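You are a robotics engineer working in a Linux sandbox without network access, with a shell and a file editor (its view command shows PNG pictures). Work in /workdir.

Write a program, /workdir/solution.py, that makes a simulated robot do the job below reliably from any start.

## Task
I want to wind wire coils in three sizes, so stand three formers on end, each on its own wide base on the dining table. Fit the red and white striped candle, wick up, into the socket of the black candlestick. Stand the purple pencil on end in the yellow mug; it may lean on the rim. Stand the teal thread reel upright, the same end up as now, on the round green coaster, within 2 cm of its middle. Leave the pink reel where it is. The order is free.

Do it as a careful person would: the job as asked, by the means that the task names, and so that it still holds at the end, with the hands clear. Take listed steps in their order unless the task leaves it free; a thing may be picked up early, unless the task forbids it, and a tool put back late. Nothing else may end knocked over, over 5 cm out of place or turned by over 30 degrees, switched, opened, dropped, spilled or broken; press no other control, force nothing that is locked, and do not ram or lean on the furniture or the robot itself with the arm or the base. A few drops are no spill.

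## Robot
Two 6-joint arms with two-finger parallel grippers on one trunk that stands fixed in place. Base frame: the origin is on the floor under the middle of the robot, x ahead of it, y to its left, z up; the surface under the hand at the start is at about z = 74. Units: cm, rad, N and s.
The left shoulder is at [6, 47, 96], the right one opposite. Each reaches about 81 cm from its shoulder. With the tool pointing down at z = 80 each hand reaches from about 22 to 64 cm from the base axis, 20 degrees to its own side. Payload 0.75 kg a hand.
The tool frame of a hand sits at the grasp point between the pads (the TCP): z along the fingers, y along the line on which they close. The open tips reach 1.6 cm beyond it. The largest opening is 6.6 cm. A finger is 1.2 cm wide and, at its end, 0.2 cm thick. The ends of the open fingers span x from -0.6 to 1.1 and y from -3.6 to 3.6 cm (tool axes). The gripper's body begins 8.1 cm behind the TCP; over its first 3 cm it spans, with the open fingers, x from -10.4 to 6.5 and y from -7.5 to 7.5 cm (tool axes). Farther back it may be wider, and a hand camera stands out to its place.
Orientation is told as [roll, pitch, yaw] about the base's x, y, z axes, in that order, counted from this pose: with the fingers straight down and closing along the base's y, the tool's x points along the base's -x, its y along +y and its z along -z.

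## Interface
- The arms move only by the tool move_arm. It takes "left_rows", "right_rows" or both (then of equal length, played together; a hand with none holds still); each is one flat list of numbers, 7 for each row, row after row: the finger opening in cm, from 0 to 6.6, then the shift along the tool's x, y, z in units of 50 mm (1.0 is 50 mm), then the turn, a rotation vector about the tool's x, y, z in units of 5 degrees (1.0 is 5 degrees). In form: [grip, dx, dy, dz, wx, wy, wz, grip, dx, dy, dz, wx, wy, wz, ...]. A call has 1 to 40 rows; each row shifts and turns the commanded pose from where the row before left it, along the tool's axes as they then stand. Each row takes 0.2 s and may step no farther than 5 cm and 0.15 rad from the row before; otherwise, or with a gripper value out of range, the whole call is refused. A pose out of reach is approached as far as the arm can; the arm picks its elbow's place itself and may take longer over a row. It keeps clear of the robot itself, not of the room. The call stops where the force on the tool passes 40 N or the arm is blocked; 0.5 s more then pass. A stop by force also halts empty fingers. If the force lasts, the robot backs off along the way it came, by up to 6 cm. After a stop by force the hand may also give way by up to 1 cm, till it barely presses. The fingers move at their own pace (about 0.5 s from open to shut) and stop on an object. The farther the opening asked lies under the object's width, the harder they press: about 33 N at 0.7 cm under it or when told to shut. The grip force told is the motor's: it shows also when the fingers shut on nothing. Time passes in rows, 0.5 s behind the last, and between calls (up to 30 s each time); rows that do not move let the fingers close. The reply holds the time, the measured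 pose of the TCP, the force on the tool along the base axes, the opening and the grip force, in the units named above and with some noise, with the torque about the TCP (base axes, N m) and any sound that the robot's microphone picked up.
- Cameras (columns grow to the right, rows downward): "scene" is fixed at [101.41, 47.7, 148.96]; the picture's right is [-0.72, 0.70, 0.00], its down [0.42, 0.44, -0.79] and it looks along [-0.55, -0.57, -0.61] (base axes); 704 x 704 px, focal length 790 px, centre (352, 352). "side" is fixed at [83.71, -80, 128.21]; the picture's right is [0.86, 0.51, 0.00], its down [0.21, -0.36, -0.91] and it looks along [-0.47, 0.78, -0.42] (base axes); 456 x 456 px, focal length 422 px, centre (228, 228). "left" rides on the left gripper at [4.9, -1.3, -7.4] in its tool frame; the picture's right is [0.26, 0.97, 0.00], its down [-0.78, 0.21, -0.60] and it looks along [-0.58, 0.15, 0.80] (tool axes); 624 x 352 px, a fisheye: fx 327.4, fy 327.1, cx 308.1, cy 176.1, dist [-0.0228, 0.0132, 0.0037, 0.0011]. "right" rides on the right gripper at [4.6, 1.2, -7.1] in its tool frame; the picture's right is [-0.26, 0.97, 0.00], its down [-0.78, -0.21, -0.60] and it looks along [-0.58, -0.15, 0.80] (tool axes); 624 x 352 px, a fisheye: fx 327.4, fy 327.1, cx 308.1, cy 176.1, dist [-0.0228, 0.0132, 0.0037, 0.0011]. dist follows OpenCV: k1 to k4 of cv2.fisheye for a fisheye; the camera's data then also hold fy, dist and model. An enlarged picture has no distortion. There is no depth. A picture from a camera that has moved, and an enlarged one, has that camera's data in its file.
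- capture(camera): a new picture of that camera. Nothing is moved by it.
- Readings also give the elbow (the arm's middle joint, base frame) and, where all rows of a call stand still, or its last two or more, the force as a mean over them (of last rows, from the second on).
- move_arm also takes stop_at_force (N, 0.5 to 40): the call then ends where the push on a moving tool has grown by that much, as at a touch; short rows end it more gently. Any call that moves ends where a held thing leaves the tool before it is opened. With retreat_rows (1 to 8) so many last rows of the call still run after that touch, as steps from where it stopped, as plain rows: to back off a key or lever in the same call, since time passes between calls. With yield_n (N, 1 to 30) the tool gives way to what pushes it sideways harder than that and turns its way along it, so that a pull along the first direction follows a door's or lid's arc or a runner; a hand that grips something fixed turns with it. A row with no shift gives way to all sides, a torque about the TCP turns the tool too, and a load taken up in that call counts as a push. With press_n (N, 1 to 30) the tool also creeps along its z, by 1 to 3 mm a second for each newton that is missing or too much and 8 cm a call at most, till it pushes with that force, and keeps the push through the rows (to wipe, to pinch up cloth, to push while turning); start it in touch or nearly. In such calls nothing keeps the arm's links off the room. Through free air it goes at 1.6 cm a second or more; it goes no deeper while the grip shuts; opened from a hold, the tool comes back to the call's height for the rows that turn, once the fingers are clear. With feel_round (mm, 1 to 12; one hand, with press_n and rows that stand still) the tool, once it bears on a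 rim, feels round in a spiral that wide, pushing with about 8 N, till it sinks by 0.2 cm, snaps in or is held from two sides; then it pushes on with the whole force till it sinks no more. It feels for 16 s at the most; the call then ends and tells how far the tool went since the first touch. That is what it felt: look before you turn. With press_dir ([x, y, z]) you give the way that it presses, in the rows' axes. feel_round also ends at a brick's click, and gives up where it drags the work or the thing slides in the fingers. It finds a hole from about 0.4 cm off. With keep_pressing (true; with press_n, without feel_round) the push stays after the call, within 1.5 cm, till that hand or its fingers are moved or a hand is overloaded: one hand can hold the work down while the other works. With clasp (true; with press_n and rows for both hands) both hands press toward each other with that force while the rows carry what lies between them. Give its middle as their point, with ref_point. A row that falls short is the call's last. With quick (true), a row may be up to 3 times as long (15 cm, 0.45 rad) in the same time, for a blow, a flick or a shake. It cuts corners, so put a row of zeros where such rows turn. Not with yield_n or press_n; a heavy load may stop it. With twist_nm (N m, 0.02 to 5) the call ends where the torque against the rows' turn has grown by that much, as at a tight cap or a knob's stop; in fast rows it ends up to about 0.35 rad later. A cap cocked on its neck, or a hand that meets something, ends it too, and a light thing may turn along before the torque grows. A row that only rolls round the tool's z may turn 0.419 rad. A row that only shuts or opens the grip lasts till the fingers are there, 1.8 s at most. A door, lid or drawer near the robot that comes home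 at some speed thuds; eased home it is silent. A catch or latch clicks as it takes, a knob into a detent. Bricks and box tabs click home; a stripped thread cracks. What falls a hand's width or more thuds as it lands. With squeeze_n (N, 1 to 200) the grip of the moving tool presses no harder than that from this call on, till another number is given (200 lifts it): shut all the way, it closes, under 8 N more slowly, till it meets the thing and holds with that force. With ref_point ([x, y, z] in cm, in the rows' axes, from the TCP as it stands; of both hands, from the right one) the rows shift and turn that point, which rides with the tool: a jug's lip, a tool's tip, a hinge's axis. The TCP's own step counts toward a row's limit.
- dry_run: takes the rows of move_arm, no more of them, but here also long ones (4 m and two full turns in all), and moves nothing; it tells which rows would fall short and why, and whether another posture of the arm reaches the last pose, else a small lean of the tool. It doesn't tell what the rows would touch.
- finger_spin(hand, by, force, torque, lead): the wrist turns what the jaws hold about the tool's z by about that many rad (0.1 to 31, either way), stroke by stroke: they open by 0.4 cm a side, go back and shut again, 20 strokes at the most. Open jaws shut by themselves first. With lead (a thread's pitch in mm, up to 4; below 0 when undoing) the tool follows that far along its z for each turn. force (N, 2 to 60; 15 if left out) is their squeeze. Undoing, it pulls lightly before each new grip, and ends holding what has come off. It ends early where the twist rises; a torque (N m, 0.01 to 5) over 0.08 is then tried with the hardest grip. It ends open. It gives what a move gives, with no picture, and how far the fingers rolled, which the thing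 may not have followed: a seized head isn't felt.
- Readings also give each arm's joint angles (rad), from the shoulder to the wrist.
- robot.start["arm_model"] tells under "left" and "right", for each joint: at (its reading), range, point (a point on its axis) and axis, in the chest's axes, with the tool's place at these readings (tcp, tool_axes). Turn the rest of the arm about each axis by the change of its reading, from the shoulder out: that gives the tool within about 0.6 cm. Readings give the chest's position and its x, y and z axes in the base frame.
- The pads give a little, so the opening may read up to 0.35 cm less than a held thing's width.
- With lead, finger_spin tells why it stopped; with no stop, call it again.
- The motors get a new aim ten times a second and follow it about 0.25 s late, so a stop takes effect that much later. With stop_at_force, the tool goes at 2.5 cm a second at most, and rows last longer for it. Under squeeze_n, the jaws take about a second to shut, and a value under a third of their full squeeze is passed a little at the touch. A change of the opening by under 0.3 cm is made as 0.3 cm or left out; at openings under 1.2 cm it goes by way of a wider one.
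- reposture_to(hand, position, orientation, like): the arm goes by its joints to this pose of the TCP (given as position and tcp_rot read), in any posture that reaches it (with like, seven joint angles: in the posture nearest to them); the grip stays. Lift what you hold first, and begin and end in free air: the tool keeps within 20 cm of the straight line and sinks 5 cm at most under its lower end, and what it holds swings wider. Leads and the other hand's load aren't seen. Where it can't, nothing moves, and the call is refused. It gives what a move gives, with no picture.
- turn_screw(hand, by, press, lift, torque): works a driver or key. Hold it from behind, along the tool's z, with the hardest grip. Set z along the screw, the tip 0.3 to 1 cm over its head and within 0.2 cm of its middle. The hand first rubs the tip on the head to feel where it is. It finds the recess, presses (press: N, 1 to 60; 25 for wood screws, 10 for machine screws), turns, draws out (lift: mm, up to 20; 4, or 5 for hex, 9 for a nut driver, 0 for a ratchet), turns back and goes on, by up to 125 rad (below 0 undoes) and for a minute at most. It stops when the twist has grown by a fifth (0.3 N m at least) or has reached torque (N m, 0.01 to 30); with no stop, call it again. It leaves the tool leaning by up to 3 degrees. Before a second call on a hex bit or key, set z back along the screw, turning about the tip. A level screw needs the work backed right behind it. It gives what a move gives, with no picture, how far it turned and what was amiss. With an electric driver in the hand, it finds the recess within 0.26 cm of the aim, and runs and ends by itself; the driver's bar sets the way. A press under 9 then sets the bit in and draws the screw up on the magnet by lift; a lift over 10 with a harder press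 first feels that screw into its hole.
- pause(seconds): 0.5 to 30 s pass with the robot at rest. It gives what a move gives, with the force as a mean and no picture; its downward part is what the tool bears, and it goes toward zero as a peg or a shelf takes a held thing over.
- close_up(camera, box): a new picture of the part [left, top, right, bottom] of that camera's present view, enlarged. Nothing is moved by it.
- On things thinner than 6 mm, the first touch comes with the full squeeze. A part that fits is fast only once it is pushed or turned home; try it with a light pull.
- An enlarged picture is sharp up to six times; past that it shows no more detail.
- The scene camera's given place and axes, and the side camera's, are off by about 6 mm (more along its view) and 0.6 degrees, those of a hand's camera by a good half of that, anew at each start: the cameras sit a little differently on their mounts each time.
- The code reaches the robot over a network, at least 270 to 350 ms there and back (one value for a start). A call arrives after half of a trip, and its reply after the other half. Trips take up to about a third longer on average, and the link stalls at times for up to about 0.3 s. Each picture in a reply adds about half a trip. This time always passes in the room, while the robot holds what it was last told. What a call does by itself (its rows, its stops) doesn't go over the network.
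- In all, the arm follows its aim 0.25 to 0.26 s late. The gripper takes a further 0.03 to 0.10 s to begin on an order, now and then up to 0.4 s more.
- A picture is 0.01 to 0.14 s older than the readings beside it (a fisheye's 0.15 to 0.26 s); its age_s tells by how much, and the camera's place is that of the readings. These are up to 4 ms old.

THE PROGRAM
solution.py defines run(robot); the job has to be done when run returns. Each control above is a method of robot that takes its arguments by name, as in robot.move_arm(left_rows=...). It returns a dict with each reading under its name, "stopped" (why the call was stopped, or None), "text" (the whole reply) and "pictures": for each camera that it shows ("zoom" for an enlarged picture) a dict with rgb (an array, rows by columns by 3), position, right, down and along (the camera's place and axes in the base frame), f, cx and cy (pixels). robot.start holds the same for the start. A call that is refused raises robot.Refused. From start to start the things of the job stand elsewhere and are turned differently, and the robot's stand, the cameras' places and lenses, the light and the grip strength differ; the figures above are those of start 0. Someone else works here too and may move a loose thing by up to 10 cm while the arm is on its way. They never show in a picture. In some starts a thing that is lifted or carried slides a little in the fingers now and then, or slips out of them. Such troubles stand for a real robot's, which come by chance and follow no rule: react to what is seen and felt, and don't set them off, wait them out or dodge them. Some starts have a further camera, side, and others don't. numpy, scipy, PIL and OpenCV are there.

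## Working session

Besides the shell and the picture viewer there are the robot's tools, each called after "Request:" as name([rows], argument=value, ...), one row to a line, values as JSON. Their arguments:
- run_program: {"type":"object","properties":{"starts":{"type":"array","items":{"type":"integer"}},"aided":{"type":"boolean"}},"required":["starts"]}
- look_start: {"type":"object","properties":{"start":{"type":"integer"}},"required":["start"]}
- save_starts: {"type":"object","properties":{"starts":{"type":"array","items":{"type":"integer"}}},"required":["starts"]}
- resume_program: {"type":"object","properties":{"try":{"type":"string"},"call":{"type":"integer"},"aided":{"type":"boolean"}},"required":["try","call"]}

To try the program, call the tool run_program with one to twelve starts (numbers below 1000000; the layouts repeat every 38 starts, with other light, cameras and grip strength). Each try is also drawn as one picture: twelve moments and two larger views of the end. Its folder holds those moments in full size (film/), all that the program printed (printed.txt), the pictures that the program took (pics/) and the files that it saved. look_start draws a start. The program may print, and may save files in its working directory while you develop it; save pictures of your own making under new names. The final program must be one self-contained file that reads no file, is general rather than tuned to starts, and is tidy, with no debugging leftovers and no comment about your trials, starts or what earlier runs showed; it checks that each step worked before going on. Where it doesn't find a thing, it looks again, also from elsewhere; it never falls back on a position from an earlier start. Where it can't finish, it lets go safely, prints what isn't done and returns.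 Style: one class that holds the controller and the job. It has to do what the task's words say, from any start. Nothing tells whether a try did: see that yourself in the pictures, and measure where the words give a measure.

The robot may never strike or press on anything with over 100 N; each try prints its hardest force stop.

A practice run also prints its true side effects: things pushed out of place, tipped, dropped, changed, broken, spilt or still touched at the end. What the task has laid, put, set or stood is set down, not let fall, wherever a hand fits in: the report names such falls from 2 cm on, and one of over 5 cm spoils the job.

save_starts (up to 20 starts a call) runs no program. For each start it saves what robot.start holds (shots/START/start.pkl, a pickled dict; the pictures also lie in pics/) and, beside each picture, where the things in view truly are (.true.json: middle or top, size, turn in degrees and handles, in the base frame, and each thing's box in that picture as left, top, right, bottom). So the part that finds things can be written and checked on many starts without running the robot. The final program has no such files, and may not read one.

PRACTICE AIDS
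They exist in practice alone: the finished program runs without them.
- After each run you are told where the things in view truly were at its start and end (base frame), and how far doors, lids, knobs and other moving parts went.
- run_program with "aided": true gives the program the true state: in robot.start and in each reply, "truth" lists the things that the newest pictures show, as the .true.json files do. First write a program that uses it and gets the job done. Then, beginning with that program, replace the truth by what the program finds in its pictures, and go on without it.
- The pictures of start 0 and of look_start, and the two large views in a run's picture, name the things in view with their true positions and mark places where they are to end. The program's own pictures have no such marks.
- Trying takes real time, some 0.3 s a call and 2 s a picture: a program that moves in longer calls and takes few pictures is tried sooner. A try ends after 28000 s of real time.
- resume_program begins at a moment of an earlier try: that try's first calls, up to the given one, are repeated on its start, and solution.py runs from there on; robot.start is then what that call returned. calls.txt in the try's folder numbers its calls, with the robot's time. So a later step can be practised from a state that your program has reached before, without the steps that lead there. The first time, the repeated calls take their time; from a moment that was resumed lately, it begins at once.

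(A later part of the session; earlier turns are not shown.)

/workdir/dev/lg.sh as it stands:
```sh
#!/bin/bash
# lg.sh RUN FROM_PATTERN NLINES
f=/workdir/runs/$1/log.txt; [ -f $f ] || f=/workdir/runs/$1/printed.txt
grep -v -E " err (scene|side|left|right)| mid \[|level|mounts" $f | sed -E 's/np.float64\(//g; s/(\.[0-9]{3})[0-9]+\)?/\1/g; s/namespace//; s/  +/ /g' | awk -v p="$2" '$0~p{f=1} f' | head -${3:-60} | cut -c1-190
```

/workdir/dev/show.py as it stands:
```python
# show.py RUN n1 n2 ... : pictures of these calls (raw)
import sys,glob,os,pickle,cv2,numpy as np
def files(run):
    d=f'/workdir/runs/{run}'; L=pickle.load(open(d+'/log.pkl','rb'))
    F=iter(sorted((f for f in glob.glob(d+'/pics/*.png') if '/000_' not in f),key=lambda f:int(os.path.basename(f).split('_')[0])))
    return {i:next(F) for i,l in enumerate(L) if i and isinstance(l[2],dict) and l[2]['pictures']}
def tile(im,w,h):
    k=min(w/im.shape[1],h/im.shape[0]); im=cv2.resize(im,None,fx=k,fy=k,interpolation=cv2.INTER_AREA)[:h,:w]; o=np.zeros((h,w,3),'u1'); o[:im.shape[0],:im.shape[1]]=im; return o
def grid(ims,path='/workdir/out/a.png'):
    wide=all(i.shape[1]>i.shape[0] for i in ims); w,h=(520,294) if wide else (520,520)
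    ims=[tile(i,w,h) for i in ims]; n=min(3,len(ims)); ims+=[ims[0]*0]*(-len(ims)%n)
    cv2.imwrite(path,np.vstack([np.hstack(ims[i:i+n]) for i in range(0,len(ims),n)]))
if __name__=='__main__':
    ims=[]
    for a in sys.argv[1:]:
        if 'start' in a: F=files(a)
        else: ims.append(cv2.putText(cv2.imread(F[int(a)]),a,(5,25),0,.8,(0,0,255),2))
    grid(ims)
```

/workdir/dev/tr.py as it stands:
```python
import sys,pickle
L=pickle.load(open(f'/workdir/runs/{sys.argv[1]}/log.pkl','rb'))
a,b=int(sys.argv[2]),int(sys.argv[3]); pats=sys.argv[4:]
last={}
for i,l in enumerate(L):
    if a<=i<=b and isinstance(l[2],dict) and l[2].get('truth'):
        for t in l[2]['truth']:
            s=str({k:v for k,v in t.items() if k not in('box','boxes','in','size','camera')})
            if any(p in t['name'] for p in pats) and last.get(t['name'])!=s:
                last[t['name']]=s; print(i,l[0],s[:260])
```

Request:
run_program(starts=[3,5,11,13,14,15,16,17,18,19,20,21], aided=true)

```text
start 3: the program ran to its end; ended at 346 s after 154 calls; force stops 0; side effects: none; picture: runs/011_start3/film.png
truly, at the start (base frame, cm): striped candle middle [43.1, 7.2, 75.4], turned -7.0 degrees; left candlestick socket top [53.9, 3.5, 93.6], turned -7.0 degrees; coloured pencil middle [23.1, -17.5, 74.7], turned 150.0 degrees; mug top [49.8, -33.2, 74.8], turned -34.0 degrees; thread reel middle [35.6, -4.5, 76.6], turned -118.0 degrees; coaster middle [64.1, -14.4, 74.7], turned -54.0 degrees; thread reel middle [31.1, 6.1, 76.6], turned -7.0 degrees; candlestick middle [53.9, 3.5, 85.5], turned -7.0 degrees; mug middle [51.1, -34.1, 79.0], turned -34.0 degrees
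truly, at the end (base frame, cm): striped candle middle [53.9, 3.4, 111.6], turned 0.0 degrees; left candlestick socket top [53.9, 3.5, 93.6], turned -7.0 degrees; coloured pencil middle [51.2, -34.1, 81.5], turned 126.0 degrees; mug top [49.8, -33.2, 74.8], turned -34.0 degrees; thread reel middle [64.3, -14.4, 77.2], turned -123.0 degrees; coaster middle [64.1, -14.4, 74.7], turned -54.0 degrees; thread reel middle [31.1, 6.1, 76.6], turned -7.0 degrees; mug middle [51.1, -34.1, 79.0], turned -34.0 degrees
All three stand in place.
calls 154 robot time 345.8 real 739 cpu 42 MB 192

start 5: the program ran to its end; ended at 379 s after 167 calls; force stops 0; side effects: none; picture: runs/011_start5/film.png
truly, at the start (base frame, cm): striped candle middle [40.5, 21.9, 74.6], turned 1.0 degrees; left candlestick socket top [51.6, 19.5, 92.7], turned 1.0 degrees; coloured pencil middle [24.4, -11.3, 73.9], turned -40.0 degrees; mug top [68.1, -14.2, 73.9], turned -159.0 degrees; thread reel middle [37.2, -0.2, 75.8], turned 31.0 degrees; coaster middle [53.9, 5.8, 73.8], turned 44.0 degrees; thread reel middle [28.6, 19.2, 75.8], turned 1.0 degrees; candlestick middle [51.6, 19.5, 84.6], turned 1.0 degrees
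truly, at the end (base frame, cm): striped candle middle [51.7, 19.6, 110.7], turned -20.0 degrees; left candlestick socket top [51.6, 19.5, 92.7], turned 1.0 degrees; coloured pencil middle [69.7, -13.5, 80.6], turned 5.0 degrees; mug top [68.1, -14.2, 73.9], turned -159.0 degrees; thread reel middle [54.1, 5.7, 76.4], turned 77.0 degrees; coaster middle [53.9, 5.8, 73.8], turned 44.0 degrees; thread reel middle [28.6, 19.2, 75.8], turned 1.0 degrees
Trouble: the pencil is not as it was.
All three stand in place.
calls 167 robot time 378.9 real 784 cpu 54 MB 199

start 11: the program ran to its end; ended at 387 s after 160 calls; force stops 0; side effects: none; picture: runs/011_start11/film.png
truly, at the start (base frame, cm): striped candle middle [55.1, -34.4, 75.8], turned -44.0 degrees; left candlestick socket top [61.5, -43.9, 94.0], turned -44.0 degrees; coloured pencil middle [24.2, -66.6, 75.1], turned 69.0 degrees; mug top [33.2, -72.9, 75.2], turned 52.0 degrees; thread reel middle [33.0, -28.7, 77.0], turned -167.0 degrees; coaster middle [51.0, -67.0, 75.1], turned 17.0 degrees; thread reel middle [44.8, -28.0, 77.0], turned -44.0 degrees; mug middle [34.2, -71.6, 79.4], turned 52.0 degrees
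truly, at the end (base frame, cm): striped candle middle [61.5, -43.9, 112.0], turned 36.0 degrees; left candlestick socket top [61.5, -43.9, 94.0], turned -44.0 degrees; coloured pencil middle [34.3, -71.5, 81.9], turned 32.0 degrees; mug top [33.2, -72.9, 75.2], turned 52.0 degrees; thread reel middle [50.8, -66.9, 77.6], turned 151.0 degrees; coaster middle [51.0, -67.0, 75.1], turned 17.0 degrees; thread reel middle [44.8, -28.0, 77.0], turned -44.0 degrees
All three stand in place.
calls 160 robot time 386.9 real 843 cpu 53 MB 202

start 13: the program ran to its end; ended at 489 s after 266 calls; force stops 0; side effects: none; picture: runs/011_start13/film.png
truly, at the start (base frame, cm): striped candle middle [41.1, 18.2, 75.5], turned -6.0 degrees; left candlestick socket top [51.9, 14.5, 93.7], turned -6.0 degrees; coloured pencil middle [22.6, -21.7, 74.8], turned -153.0 degrees; mug top [62.0, -10.7, 74.9], turned -82.0 degrees; thread reel middle [31.1, -1.2, 76.7], turned -19.0 degrees; coaster middle [55.4, 2.4, 74.8], turned 177.0 degrees; thread reel middle [29.0, 16.9, 76.7], turned -6.0 degrees; candlestick middle [51.9, 14.5, 85.6], turned -6.0 degrees
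truly, at the end (base frame, cm): striped candle middle [51.9, 14.5, 111.7], turned 1.0 degrees; left candlestick socket top [51.9, 14.5, 93.7], turned -6.0 degrees; coloured pencil middle [28.3, -18.6, 74.8], turned -153.0 degrees; mug top [62.0, -10.8, 74.9], turned -81.0 degrees; thread reel middle [55.3, 2.2, 77.3], turned 81.0 degrees; coaster middle [55.4, 2.4, 74.8], turned 177.0 degrees; thread reel middle [29.0, 16.9, 76.7], turned -6.0 degrees
Trouble: the pencil is not as it was.
Trouble: the right arm cannot get there in a straight line.
Trouble: the pencil did not go into place.
Trouble: the pencil or the mug has shifted.
Trouble: the pencil is not as it was.
Trouble: no hand can take the pencil.
Trouble: no hand can take the pencil.
Trouble: no hand can take the pencil.
Not in place: pencil.
calls 266 robot time 489.1 real 1090 cpu 73 MB 192

start 14: the program ran to its end; ended at 375 s after 175 calls; force stops 0; side effects: none; picture: runs/011_start14/film.png
truly, at the start (base frame, cm): striped candle middle [43.2, 11.3, 74.8], turned -4.0 degrees; left candlestick socket top [54.2, 8.1, 93.0], turned -4.0 degrees; coloured pencil middle [48.0, -20.3, 74.1], turned 12.0 degrees; mug top [43.1, -29.9, 74.2], turned -107.0 degrees; thread reel middle [33.9, -11.6, 76.0], turned 149.0 degrees; coaster middle [63.8, -11.2, 74.1], turned -116.0 degrees; mug middle [42.7, -31.4, 78.4], turned -107.0 degrees
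truly, at the end (base frame, cm): striped candle middle [54.2, 8.1, 111.0], turned 1.0 degrees; left candlestick socket top [54.2, 8.1, 93.0], turned -4.0 degrees; coloured pencil middle [44.3, -31.3, 80.9], turned -69.0 degrees; mug top [43.1, -29.9, 74.2], turned -107.0 degrees; thread reel middle [64.1, -11.2, 76.6], turned 174.0 degrees; coaster middle [63.8, -11.2, 74.1], turned -116.0 degrees; mug middle [42.7, -31.4, 78.4], turned -107.0 degrees; thread reel middle [31.2, 9.6, 76.0], turned -4.0 degrees
Trouble: the pencil has slipped out of the fingers.
All three stand in place.
calls 175 robot time 374.4 real 782 cpu 47 MB 192

start 15: the program ran to its end; ended at 370 s after 160 calls; force stops 0; side effects: none; picture: runs/011_start15/film.png
truly, at the start (base frame, cm): striped candle middle [49.1, 18.9, 74.1], turned 1.0 degrees; left candlestick socket top [60.2, 16.6, 92.2], turned 1.0 degrees; coloured pencil middle [40.9, -14.5, 73.4], turned -127.0 degrees; mug top [72.5, -24.3, 73.4], turned -132.0 degrees; thread reel middle [31.3, -8.4, 75.3], turned -90.0 degrees; coaster middle [59.7, 4.9, 73.3], turned -168.0 degrees; thread reel middle [37.2, 16.3, 75.3], turned 1.0 degrees
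truly, at the end (base frame, cm): striped candle middle [60.3, 16.6, 110.2], turned 10.0 degrees; left candlestick socket top [60.2, 16.6, 92.2], turned 1.0 degrees; coloured pencil middle [74.2, -24.3, 80.1], turned -2.0 degrees; mug top [72.5, -24.3, 73.4], turned -132.0 degrees; thread reel middle [59.7, 4.8, 75.9], turned 9.0 degrees; coaster middle [59.7, 4.9, 73.3], turned -168.0 degrees; thread reel middle [37.2, 16.3, 75.3], turned 1.0 degrees
All three stand in place.
calls 160 robot time 370.0 real 781 cpu 42 MB 191

start 16: the program ran to its end; ended at 330 s after 152 calls; force stops 0; side effects: none; picture: runs/011_start16/film.png
truly, at the start (base frame, cm): striped candle middle [39.5, 17.2, 75.3], turned 1.0 degrees; left candlestick socket top [50.7, 14.9, 93.5], turned 1.0 degrees; coloured pencil middle [31.1, -13.0, 74.6], turned -113.0 degrees; mug top [49.2, -25.1, 74.7], turned -116.0 degrees; thread reel middle [35.2, 11.5, 76.5], turned -45.0 degrees; coaster middle [52.4, -3.7, 74.6], turned -80.0 degrees; thread reel middle [27.7, 14.4, 76.5], turned 1.0 degrees; candlestick middle [50.7, 14.9, 85.4], turned 1.0 degrees; mug middle [48.5, -26.6, 78.9], turned -116.0 degrees
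truly, at the end (base frame, cm): striped candle middle [50.7, 15.0, 111.5], turned -20.0 degrees; left candlestick socket top [50.7, 14.9, 93.5], turned 1.0 degrees; coloured pencil middle [50.8, -25.8, 81.4], turned -32.0 degrees; mug top [49.2, -25.1, 74.7], turned -116.0 degrees; thread reel middle [52.4, -3.7, 77.1], turned -61.0 degrees; coaster middle [52.4, -3.7, 74.6], turned -80.0 degrees; thread reel middle [27.7, 14.4, 76.5], turned 1.0 degrees; mug middle [48.5, -26.6, 78.9], turned -116.0 degrees
All three stand in place.
calls 152 robot time 330.2 real 693 cpu 42 MB 192

start 17: the program ran to its end; ended at 343 s after 154 calls; force stops 0; side effects: none; picture: runs/011_start17/film.png
truly, at the start (base frame, cm): striped candle middle [37.9, 16.8, 75.4], turned 6.0 degrees; left candlestick socket top [49.2, 15.5, 93.5], turned 6.0 degrees; coloured pencil middle [30.5, -25.1, 74.7], turned -178.0 degrees; mug top [65.3, -15.1, 74.7], turned 166.0 degrees; thread reel middle [29.8, -6.8, 76.6], turned -86.0 degrees; coaster middle [54.0, 0.2, 74.6], turned 16.0 degrees; thread reel middle [26.3, 13.0, 76.6], turned 6.0 degrees; candlestick middle [49.2, 15.5, 85.4], turned 6.0 degrees
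truly, at the end (base frame, cm): striped candle middle [49.3, 15.4, 111.5], turned -20.0 degrees; left candlestick socket top [49.2, 15.5, 93.5], turned 6.0 degrees; coloured pencil middle [66.8, -16.0, 81.5], turned 162.0 degrees; mug top [65.3, -15.1, 74.7], turned 166.0 degrees; thread reel middle [54.1, 0.1, 77.2], turned -11.0 degrees; coaster middle [54.0, 0.2, 74.6], turned 16.0 degrees; thread reel middle [26.3, 13.0, 76.6], turned 6.0 degrees
All three stand in place.
calls 154 robot time 342.9 real 724 cpu 41 MB 192

start 18: the program ran to its end; ended at 338 s after 153 calls; force stops 0; side effects: none; picture: runs/011_start18/film.png
truly, at the start (base frame, cm): striped candle middle [41.1, -3.9, 76.0], turned 0.0 degrees; left candlestick socket top [52.2, -6.5, 94.2], turned 0.0 degrees; coloured pencil middle [29.3, -36.7, 75.3], turned -129.0 degrees; mug top [44.1, -43.1, 75.4], turned 167.0 degrees; thread reel middle [37.7, -28.6, 77.2], turned 177.0 degrees; coaster middle [64.5, -25.3, 75.3], turned -54.0 degrees; mug middle [42.5, -42.8, 79.6], turned 167.0 degrees
truly, at the end (base frame, cm): striped candle middle [52.3, -6.4, 112.2], turned 84.0 degrees; left candlestick socket top [52.2, -6.5, 94.2], turned 0.0 degrees; coloured pencil middle [45.3, -44.5, 82.1], turned -65.0 degrees; mug top [44.1, -43.1, 75.4], turned 167.0 degrees; thread reel middle [64.9, -25.2, 77.8], turned -167.0 degrees; coaster middle [64.5, -25.3, 75.3], turned -54.0 degrees; mug middle [42.5, -42.8, 79.6], turned 167.0 degrees; thread reel middle [29.2, -6.4, 77.2], turned 0.0 degrees
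All three stand in place.
calls 153 robot time 337.9 real 699 cpu 41 MB 192

start 19: the program ran to its end; ended at 334 s after 151 calls; force stops 0; side effects: none; picture: runs/011_start19/film.png
truly, at the start (base frame, cm): striped candle middle [38.7, 19.0, 75.2], turned 2.0 degrees; left candlestick socket top [49.9, 16.9, 93.4], turned 2.0 degrees; coloured pencil middle [36.5, -5.0, 74.6], turned -179.0 degrees; mug top [48.5, -14.6, 74.6], turned 47.0 degrees; thread reel middle [31.0, 4.6, 76.4], turned 80.0 degrees; coaster middle [47.9, 2.6, 74.5], turned -180.0 degrees; thread reel middle [26.9, 16.0, 76.4], turned 2.0 degrees; mug middle [49.6, -13.4, 78.8], turned 47.0 degrees; candlestick middle [49.9, 16.9, 85.3], turned 2.0 degrees
truly, at the end (base frame, cm): striped candle middle [50.0, 17.0, 111.4], turned -28.0 degrees; left candlestick socket top [49.9, 16.9, 93.4], turned 2.0 degrees; coloured pencil middle [48.4, -12.9, 81.4], turned 105.0 degrees; mug top [48.5, -14.6, 74.6], turned 47.0 degrees; thread reel middle [48.3, 2.7, 77.0], turned 64.0 degrees; coaster middle [47.9, 2.6, 74.5], turned -180.0 degrees; thread reel middle [26.9, 16.0, 76.4], turned 2.0 degrees
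All three stand in place.
calls 151 robot time 333.7 real 708 cpu 46 MB 192

start 20: the program ran to its end; ended at 338 s after 156 calls; force stops 0; side effects: none; picture: runs/011_start20/film.png
truly, at the start (base frame, cm): striped candle middle [40.2, 14.1, 75.3], turned 0.0 degrees; left candlestick socket top [51.3, 11.7, 93.5], turned 0.0 degrees; coloured pencil middle [31.5, -16.0, 74.6], turned -83.0 degrees; thread reel middle [21.3, -13.2, 76.5], turned 118.0 degrees; coaster middle [55.3, -2.6, 74.6], turned 115.0 degrees; thread reel middle [28.3, 11.6, 76.5], turned 0.0 degrees; candlestick middle [51.3, 11.7, 85.4], turned 0.0 degrees; mug middle [53.3, -21.1, 78.9], turned -102.0 degrees
truly, at the end (base frame, cm): striped candle middle [51.4, 11.7, 111.5], turned -12.0 degrees; left candlestick socket top [51.3, 11.7, 93.5], turned 0.0 degrees; coloured pencil middle [55.4, -19.7, 81.4], turned -27.0 degrees; thread reel middle [55.3, -2.4, 77.1], turned -52.0 degrees; coaster middle [55.3, -2.6, 74.6], turned 115.0 degrees; thread reel middle [28.3, 11.6, 76.5], turned 0.0 degrees
All three stand in place.
calls 156 robot time 338.0 real 714 cpu 41 MB 191

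start 21: the program ran to its end; ended at 332 s after 153 calls; force stops 0; side effects: none; picture: runs/011_start21/film.png
truly, at the start (base frame, cm): striped candle middle [39.7, 20.7, 75.3], turned 7.0 degrees; left candlestick socket top [51.0, 19.4, 93.5], turned 7.0 degrees; coloured pencil middle [43.2, -14.2, 74.6], turned 64.0 degrees; mug top [67.4, -15.8, 74.7], turned 36.0 degrees; thread reel middle [27.6, -0.6, 76.5], turned 63.0 degrees; coaster middle [51.9, 4.6, 74.6], turned 101.0 degrees; thread reel middle [28.2, 16.8, 76.5], turned 7.0 degrees; candlestick middle [51.0, 19.4, 85.4], turned 7.0 degrees
truly, at the end (base frame, cm): striped candle middle [51.0, 19.5, 111.5], turned -20.0 degrees; left candlestick socket top [51.0, 19.4, 93.5], turned 7.0 degrees; coloured pencil middle [69.0, -15.5, 81.4], turned 175.0 degrees; mug top [67.4, -15.8, 74.7], turned 36.0 degrees; thread reel middle [51.8, 4.9, 77.1], turned 8.0 degrees; coaster middle [51.9, 4.6, 74.6], turned 101.0 degrees; thread reel middle [28.2, 16.8, 76.5], turned 7.0 degrees
All three stand in place.
calls 153 robot time 331.5 real 716 cpu 43 MB 192
```

```bash
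cd /workdir/dev; ./lg.sh 011_start13 "STEP pencil" 260 | sed -E 's/(cak|cor|cae|tel|pil):[^ ]+ ?//g' | grep -v -E "offset|saw (scene|side|left|right) *$" | cut -c1-165 | head -130
```

```text
[ 66 165s] STEP pencil
[ 66 165s] PICK pencil
[ 67 174s] travel left [-0.8 -0.25 1.6 0. 1.6 0. ] err mrad [-4. -8. -2. -1. 5. -8.] tcp [ 23.15 29.15 112.77]
[ 68 183s] travel right [ 0.9 0.52 1.74 0.02 1.06 -2.77] err mrad [-3. -2. -1. 1. 1. -8.] tcp [ 27.43 -19.13 84.23]
[ 71 183s] saw scene mug:0.91/1.0/m0.7 pel:0.93/1.0/m0.4 
[ 71 183s] saw side mug:0.72/1.0/m0.7 pel:1.00/1.0/m0.2 
[ 71 183s] saw right pel:0.98/0.9/m1.3
[ 72 187s] reach right [ 27.18 -19.21 81.73] err [-0.01 0.16 0.16] deg [ 0.39 0.15 -0.24] F [2.6, 1.3, 6.3] w 2.26
[ 73 189s] reach right [ 27.06 -19.28 79.74] err [-0.03 0.02 -0.04] deg [ 0.14 0. -0.13] F [2.8, 3.1, 5.1] w 2.26
[ 76 189s] saw scene mug:0.91/1.0/m0.6 pel:0.56/1.0/m0.4 
[ 76 189s] saw side mug:0.74/1.0/m0.8 pel:0.82/1.0/m0.5 
[ 76 189s] saw right pel:0.99/1.0/m1.5
[ 77 194s] reach right [ 27. -19.32 78.53] err [-0. 0.03 0.01] deg [-0.09 0.14 -0.05] F [1.5, 0.5, 6.3] w 2.26
[ 78 196s] reach right [ 26.93 -19.36 77.34] err [-0.02 0.08 -0.02] deg [-0.11 -0.04 0.08] F [2.5, 2.5, 6.1] w 2.26
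[ 81 196s] saw scene mug:0.90/1.0/m0.5 pel:0.46/1.0/m0.3 
[ 81 196s] saw side mug:0.75/1.0/m0.6 pel:0.55/1.0/m0.4 
[ 81 196s] saw right pel:0.95/1.0/m1.3
Trouble: the pencil is not as it was.
[ 82 201s] reach right [ 27.43 -19.13 84.23] err [ 0.15 -0.04 0.31] deg [ 0.6 -0.45 0.14] F [-1.4, -0.2, -9.5] w 2.26
[ 82 201s] SURVEY
[ 85 201s] saw scene mug:0.91/1.0/m0.5 pel:0.95/1.0/m1.5 
[ 85 201s] saw side mug:0.71/1.0/m0.9 pel:0.91/1.0/m2.5 
[ 85 201s] saw right pel:0.99/0.9/m0.5
[ 85 201s] STEP pencil
[ 85 201s] PICK pencil
[ 85 201s] travel left [-0.8 -0.25 1.6 0. 1.6 0. ] err mrad [-4. -8. -2. -1. 5. -8.] tcp [ 23.17 29.14 112.74]
[ 86 212s] travel right [0.88 0.57 1.66 0.01 1.09 0.35] err mrad [ 1. -0. -1. -3. 3. 2.] tcp [ 28.52 -18.56 84.16]
[ 89 212s] saw scene mug:0.92/1.0/m0.6 pel:0.95/1.0/m1.3 
[ 89 212s] saw side mug:0.69/1.0/m0.7 pel:0.91/1.0/m2.6 
[ 89 212s] saw right pel:1.00/0.4/m0.6
[ 90 217s] reach right [ 28.38 -18.61 81.72] err [ 0.02 -0.06 -0.07] deg [ 0.21 -0.14 0.02] F [2.0, 1.6, 5.3] w 2.29
[ 91 219s] reach right [ 28.26 -18.67 79.73] err [-0.07 0. -0.07] deg [ 0.07 -0.19 -0.03] F [2.6, 2.0, 5.0] w 2.29
[ 94 219s] saw scene mug:0.91/1.0/m0.6 pel:0.62/1.0/m1.3 
[ 94 219s] saw side mug:0.71/1.0/m0.7 pel:0.74/1.0/m1.9 
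[ 94 219s] saw right pel:1.00/0.4/m0.6
[ 95 224s] reach right [ 28.2 -18.71 78.53] err [-0.14 0.02 0.04] deg [ 0.04 0.2 -0.02] F [2.0, 3.5, 5.9] w 2.29
[ 96 225s] reach right [ 28.13 -18.74 77.33] err [-0.07 0.01 0. ] deg [0.02 0.2 0.28] F [1.5, 1.3, 5.3] w 2.29
[ 99 225s] saw scene mug:0.91/1.0/m0.5 pel:0.54/1.0/m1.3 
[ 99 225s] saw side mug:0.74/1.0/m0.7 pel:0.50/1.0/m2.0 
[ 99 225s] saw right pel:1.00/0.4/m0.7
[100 230s] reach right [ 28.06 -18.78 76.13] err [ 0.01 -0.16 0.13] deg [-0.69 0.16 -0.3 ] F [-2.4, -4.2, 9.3] w 2.29
[101 231s] grip right 0 -> 0.58
[102 233s] reach right [ 28.13 -18.74 77.83] err [ 0.04 0.05 -0.12] deg [-0.1 0.11 -0.28] F [-3.4, -0.9, -10.5] w 0.58
[103 236s] reach right [ 28.52 -18.56 84.16] err [ 0.02 -0.08 -0.08] deg [-0.23 0.21 -0.08] F [-1.1, -0.3, -8.9] w 0.58
[103 236s] PLACE pencil
[103 236s] travel left [-0.8 -0.25 1.6 0. 1.6 0. ] err mrad [-5. -8. -3. -1. 5. -9.] tcp [ 23.17 29.13 112.75]
[104 242s] travel right [ 0.82 0.99 0.67 -1.18 0.97 1.39] err mrad [0. 5. 3. 3. 3. 4.] tcp [ 62.25 -10.72 101.4 ]
[104 242s] LOWER pencil
[107 242s] saw scene pel:0.77/1.0/m43.3 mug:0.88/1.0/m1.6
[107 242s] saw side pel:0.90/1.0/m22.6 mug:0.72/1.0/m3.3
[107 242s] saw right pel:0.98/0.3/m1.9
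[107 242s] watched: end-floor [ 3.39 -0.55 13.51] axis [-0.14, 0.017, 0.99] load [4.481, 0.006, 4.415, -0.785, -0.005, -0.508]
Trouble: the right arm cannot get there in a straight line.
[108 245s] reach right [ 62.25 -10.72 101.4 ] err [ 0.04 0.03 -0.02] deg [ 0.49 -0.29 -0.21] F [4.0, 6.2, 4.3] w 0.58
[108 245s] SURVEY
[111 245s] saw scene mug:0.88/0.9/m0.3 pel:0.77/1.0/m6.6 
[111 245s] saw side mug:0.68/1.0/m1.1 pel:0.96/1.0/m2.6 
[111 245s] saw right pel:0.99/0.3/m2.0
[111 245s] STEP pencil
[111 245s] PLACE pencil
[111 245s] travel left [-0.8 -0.25 1.6 0. 1.6 0. ] err mrad [-5. -8. -3. -1. 5. -9.] tcp [ 23.18 29.12 112.76]
[112 250s] travel right [ 0.88 0.89 0.86 -1.28 0.99 1.53] err mrad [-2. 8. -1. 7. 2. 1.] tcp [ 58.75 -10.11 101.36]
[112 250s] LOWER pencil
[115 250s] saw scene pel:0.83/1.0/m10.5 mug:0.96/1.0/m1.2
[115 250s] saw side pel:0.92/1.0/m2.8 mug:0.71/1.0/m3.0
[115 250s] saw right pel:0.89/0.4/m1.3
[115 250s] watched: end-floor [ 1.07 -0.29 13.66] axis [-0.222, 0.046, 0.974] load [4.237, -0.015, 4.81, -0.805, -0.0, -0.593]
[116 254s] reach right [ 58.72 -10.09 99.55] err [-0.02 -0.05 -0.2 ] deg [-0. 0.09 -0.64] F [0.7, 1.4, 5.0] w 0.58
[117 256s] reach right [ 58.72 -10.09 98.25] err [-0.03 0.07 -0.12] deg [0.09 0.13 0.07] F [1.6, 3.8, 4.4] w 0.58
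[120 256s] saw scene pel:0.84/1.0/m11.1 mug:0.95/1.0/m1.1
[120 256s] saw side pel:0.94/1.0/m2.0 mug:0.72/1.0/m3.0
[120 256s] saw right pel:0.93/0.3/m1.5
[120 256s] watched: end-floor [ 0.89 -0.07 10.39] axis [-0.214, 0.036, 0.976] load [4.244, -0.035, 4.794, -0.804, -0.001, -0.594]
[121 259s] reach right [ 58.76 -10.08 97.36] err [ 0.03 0.01 -0.04] deg [ 0.09 -0.08 -0.13] F [1.1, 3.4, 5.1] w 0.58
[122 261s] reach right [ 58.76 -10.08 95.3 ] err [-0. -0.07 -0.11] deg [0.14 0.1 0.01] F [-2.0, 0.7, 4.1] w 0.58
[123 265s] reach right [ 58.76 -10.08 87.56] err [0.12 0.36 1.49] deg [-0.6 -0.85 1.06] F [-4.8, -3.8, 11.7] w 0.58
[124 266s] reach right [ 58.76 -10.08 87.56] err [0.12 0.1 1.48] deg [ 0.09 -1.46 -0.07] F [-7.4, -5.6, 13.3] w 0.58
[127 266s] saw scene pel:0.62/1.0/m21.2 mug:0.93/1.0/m1.2
[127 266s] saw side pel:0.84/0.6/m0.5 mug:0.74/1.0/m2.7
[127 266s] saw right pel:0.91/0.4/m1.4
[127 266s] watched: end-floor [ 0.87 -0.04 1.38] axis [-0.202, 0.038, 0.979] load [4.34, -0.059, 4.556, -0.825, 0.007, -0.563]
[128 270s] reach right [ 58.79 -10.1 87.45] err [0.28 0.19 1.53] deg [ 0.15 -1.14 0.62] F [-0.1, 3.9, 17.4] w 0.61
[129 273s] reach right [ 58.79 -10.1 87.45] err [0.15 0.22 1.47] deg [ 0.29 -1.66 0.09] F [-3.7, -4.2, 21.1] w 0.61
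[132 273s] saw scene pel:0.35/1.0/m16.6 mug:0.93/1.0/m1.1
[132 273s] saw side pel:0.86/0.6/m0.4 mug:0.75/1.0/m2.7
[132 273s] saw right pel:0.89/0.4/m1.9
[132 273s] watched: end-floor [1.07 0.01 1.39] axis [-0.219, 0.044, 0.975] load [4.434, -0.134, 4.356, -0.838, 0.022, -0.544]
[133 276s] reach right [ 58.88 -10.13 87.41] err [0.13 0.3 1.46] deg [ 0.01 -1.48 0.44] F [0.4, 4.4, 22.9] w 0.61
[134 278s] reach right [ 58.88 -10.13 87.41] err [ 0.01 0.08 -0.08] deg [ 0.81 -0.08 -0.26] F [-4.3, -0.6, 18.9] w 0.58
[137 278s] saw scene pel:0.50/1.0/m11.6 mug:0.90/1.0/m1.0
[137 278s] saw side pel:0.84/0.6/m1.2 mug:0.74/1.0/m2.6
[137 278s] saw right pel:0.91/0.4/m1.3 mug:0.75/0.8/m3.0
[137 278s] watched: end-floor [1.13 0.21 1.36] axis [-0.26, 0.014, 0.966] load [3.039, -0.03, 3.679, -0.814, 0.002, -0.579]
[138 283s] reach right [ 59.22 -10.17 85.96] err [0.01 0.54 1.38] deg [ 0.52 -0.98 0.68] F [-14.5, -14.0, 26.1] w 0.58
[139 284s] reach right [ 59.22 -10.17 85.96] err [-0.06 0.32 0.94] deg [ 0.96 -0.77 0.11] F [-5.1, -0.9, 27.0] w 0.61
[142 284s] saw scene pel:0.37/1.0/m15.5 mug:0.89/1.0/m1.0
[142 284s] saw side pel:0.86/0.6/m0.6 mug:0.73/1.0/m2.6
[142 284s] saw right pel:0.91/0.3/m1.6 mug:0.73/1.0/m2.4
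[142 284s] watched: end-floor [1.26 0.25 1.33] axis [-0.259, 0.029, 0.966] load [2.612, -0.053, 3.511, -0.795, 0.004, -0.606]
[143 288s] reach right [ 59.35 -10.17 85.58] err [-0.05 0.49 0.8 ] deg [ 0.39 -0.86 0.75] F [-12.7, -7.3, 26.2] w 0.58
[144 290s] reach right [ 59.35 -10.17 85.58] err [-0.19 0.26 0.3 ] deg [ 0.48 -0.15 -0.04] F [-9.7, -1.8, 25.7] w 0.58
[147 290s] saw scene pel:0.48/1.0/m11.8 mug:0.88/1.0/m1.0
[147 290s] saw side pel:0.86/0.6/m0.8 mug:0.67/1.0/m2.6
[147 290s] saw right pel:0.82/0.3/m1.6 mug:0.81/1.0/m2.7
[147 290s] watched: end-floor [1.38 0.26 1.32] axis [-0.298, 0.03, 0.954] load [1.678, 0.031, 3.093, -0.741, -0.01, -0.667]
[148 294s] reach right [ 59.58 -10.25 84.72] err [-0.31 0.55 -0.34] deg [0.56 0.32 0.56] F [-16.4, -7.4, 22.1] w 0.58
[151 294s] saw scene mug:0.83/1.0/m1.2
[151 294s] saw side pel:0.85/0.6/m0.5 mug:0.62/1.0/m2.5
[151 294s] saw right pel:0.95/0.3/m1.6 mug:0.55/0.6/m8.1
[151 294s] watched: end-floor [1.47 0.23 1.24] axis [-0.343, 0.057, 0.938] load [0.429, -0.04, 2.304, -0.634, -0.002, -0.76]
[152 299s] reach right [ 59.89 -10.26 83.48] err [0.05 0.29 0.53] deg [1. 0.16 0.14] F [-18.4, -11.6, 25.3] w 0.58
[153 300s] reach right [ 59.89 -10.26 83.48] err [0.11 0.19 0.49] deg [ 1.07 -0.4 -0.09] F [2.2, 9.1, 26.1] w 0.58
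[156 300s] saw scene pel:0.38/1.0/m24.6 mug:0.80/1.0/m1.3
[156 300s] saw side pel:0.77/0.6/m0.8 mug:0.58/1.0/m2.4
[156 300s] saw right pel:0.82/0.3/m0.8 mug:0.55/0.4/m4.6
[156 300s] watched: end-floor [1.75 0.11 1.32] axis [-0.321, 0.038, 0.946] load [-0.104, 0.004, 1.766, -0.553, -0.002, -0.826]
[157 305s] reach right [ 60.1 -10.34 82.88] err [0.15 0.21 0.9 ] deg [ 0.75 -0.5 0.16] F [-20.4, -14.5, 26.8] w 0.58
[158 307s] reach right [ 60.1 -10.34 82.88] err [0.19 0.2 0.88] deg [ 0.59 -1.02 0.09] F [6.7, 14.8, 27.7] w 0.58
[161 307s] saw scene pel:0.40/1.0/m27.8 mug:0.77/1.0/m1.3
[161 307s] saw side pel:0.77/0.6/m0.6 mug:0.54/1.0/m2.4
[161 307s] saw right mug:0.65/0.4/m4.1
[161 307s] watched: end-floor [ 1.83 -0.01 1.32] axis [-0.32, 0.041, 0.946] load [-0.296, -0.039, 1.464, -0.475, -0.005, -0.875]
[162 311s] reach right [ 60.28 -10.32 82.64] err [0.13 0.14 0.92] deg [ 0.75 -0.37 0.04] F [-21.1, -15.1, 26.5] w 0.58
[163 313s] reach right [ 60.28 -10.32 82.64] err [0.16 0.11 0.91] deg [ 0.63 -0.52 -0.05] F [-11.1, -7.9, 27.9] w 0.58
Trouble: the pencil did not go into place.
[164 318s] reach right [ 58.75 -10.11 101.36] err [ 0.07 -0.14 -0.69] deg [-0.44 0.56 -0.04] F [17.0, 18.8, -1.2] w 0.58
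[164 318s] SURVEY
[167 318s] saw scene mug:0.88/1.0/m1.1 pel:0.80/1.0/m0.8 
[167 318s] saw side mug:0.70/1.0/m1.8 pel:0.92/1.0/m1.2 
[167 318s] STEP pencil
```

View /workdir/runs/011_start13/film.png

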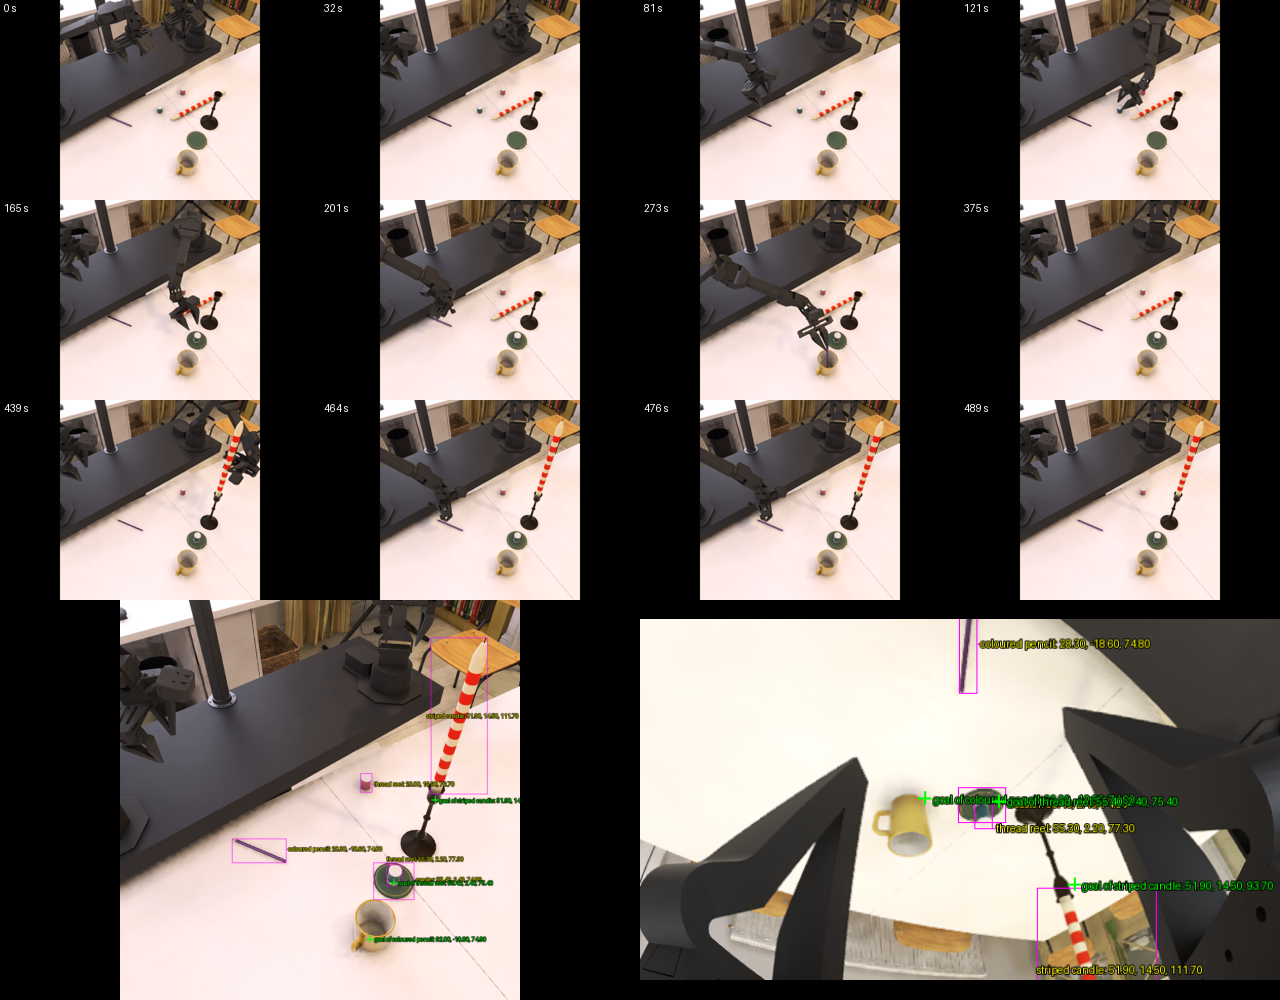

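```bash
cd /workdir/dev; export OMP_NUM_THREADS=1; grep -E "pencil  +mid|stay pencil|Trouble|PUT" ../runs/011_start13/log.txt | cut -c1-150; python3 tr.py 011_start13 100 112 pencil | cut -c1-150; for r in ../runs/011* ../runs/008*; do echo $(basename $r) $(grep -E "(candle|pencil)  +mid" $r/log.txt | head -4 | awk '{print $NF}' | tr '\n' ' '); done 2>/dev/null; python3 show.py 011_start13 71 81 99 105 115 106
```

```text
[  2     0s]    stay pencil [ 23.22 -21.29  74.53] [ 0.88  0.47 -0.03] 1.5 None
[  2     0s]   pencil       mid [ 23.82 -20.98  74.49] axis [0.89, 0.456, -0.0] hand None facing 0.0
[ 66   165s]   pencil       mid [ 22.44 -21.6   74.77] axis [-0.891, -0.454, 0.001] hand None facing 0.0
Trouble: the pencil is not as it was.
[ 85   201s]   pencil       mid [ 23.66 -21.01  74.75] axis [0.892, 0.453, -0.0] hand None facing 0.7
Trouble: the right arm cannot get there in a straight line.
[111   245s]   pencil       mid [ 64.68 -11.16  96.24] axis [-0.185, 0.021, 0.982] hand right facing 0.7
Trouble: the pencil did not go into place.
[167   318s]   pencil       mid [ 59.83 -10.55 101.23] axis [-0.651, 0.126, 0.749] hand right facing 0.7
Trouble: the pencil or the mug has shifted.
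[192   353s]   pencil       mid [ 61.28 -10.83  96.97] axis [-0.109, -0.003, 0.994] hand right facing 0.7
[192   353s] PUT_ASIDE pencil
[196   366s]   stay pencil [ 28.74 -18.3   75.33] [0.59 0.31 0.74] 1 None
[208   388s]    stay pencil [ 25.97 -19.83  74.99] [ 0.67 -0.07  0.74] 3 None
[240   444s]   pencil       mid [ 24.75 -19.49  73.27] axis [0.694, -0.042, 0.718] hand None facing 0.7
[243   444s]   pencil       mid [ 24.73 -19.53  73.33] axis [0.7, -0.036, 0.713] hand None facing 0.7
Trouble: the pencil is not as it was.
[253   469s]   pencil       mid [ 23.72 -19.9   73.05] axis [0.727, -0.007, 0.687] hand None facing 0.7
Trouble: no hand can take the pencil.
[256   469s]   pencil       mid [ 23.72 -19.98  73.21] axis [0.73, -0.005, 0.684] hand None facing 0.7
Trouble: no hand can take the pencil.
[259   469s]   pencil       mid [ 23.83 -20.01  73.36] axis [0.734, -0.0, 0.679] hand None facing 0.7
Trouble: no hand can take the pencil.
[262   469s]   pencil       mid [ 23.92 -20.01  73.45] axis [0.738, 0.005, 0.674] hand None facing 0.7
[265   469s]   pencil       mid [ 24.01 -20.01  73.54] axis [0.742, 0.008, 0.671] hand None facing 0.7
100 move_arm {'name': 'coloured pencil', 'centre': [22.6, -21.7, 74.8], 'yaw': -153.0, 'tilt': 0, 'foot_top_z': [74.5, 75.2]}
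101 move_arm {'name': 'coloured pencil', 'centre': [22.6, -21.6, 74.8], 'yaw': -154.0, 'tilt': 0, 'foot_top_z': [74.5, 75.2]}
102 move_arm {'name': 'coloured pencil', 'centre': [22.8, -21.5, 76.3], 'yaw': -154.0, 'tilt': 0, 'foot_top_z': [75.9, 76.7]}
103 move_arm {'name': 'coloured pencil', 'centre': [23.7, -21.3, 80.1], 'yaw': -153.0, 'tilt': 25, 'foot_top_z': [76.5, 83.7]}
104 move_arm {'name': 'coloured pencil', 'centre': [65.0, -11.4, 94.9], 'yaw': -9.0, 'tilt': 102, 'foot_top_z': [87.2, 102.7]}
108 move_arm {'name': 'coloured pencil', 'centre': [65.1, -11.3, 94.9], 'yaw': -6.0, 'tilt': 102, 'foot_top_z': [87.1, 102.7]}
112 move_arm {'name': 'coloured pencil', 'centre': [61.7, -10.8, 94.9], 'yaw': -11.0, 'tilt': 103, 'foot_top_z': [87.1, 102.6]}
011_start11 4.2 0.3 30.4 3.5
011_start13 6.7 0.0 61.1 0.0
011_start14 6.5 0.5 37.7 6.6
011_start15 8.9 0.9 67.9 6.8
011_start16 9.6 0.4 64.9 4.4
011_start17 7.3 0.6 62.6 6.4
011_start18 7.1 0.9 40.6 5.5
011_start19 8.0 0.9 54.4 9.2
011_start20 7.3 0.5 30.4 5.2
011_start21 8.2 0.8 55.2 8.3
011_start3 6.8 0.3 44.6 1.8
011_start5 4.0 0.6 28.9 4.0
008_start10 7.6 0.9 28.6 6.0
008_start11 4.2 0.3 25.0 2.7
008_start12 8.3 1.0 56.1 MISSING
008_start2 7.9 0.9 32.7 6.5
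008_start3 6.8 0.3 32.8 1.5
008_start4 8.2 1.0 31.7 7.0
008_start5
008_start6 7.8 0.9 47.4 4.8
```

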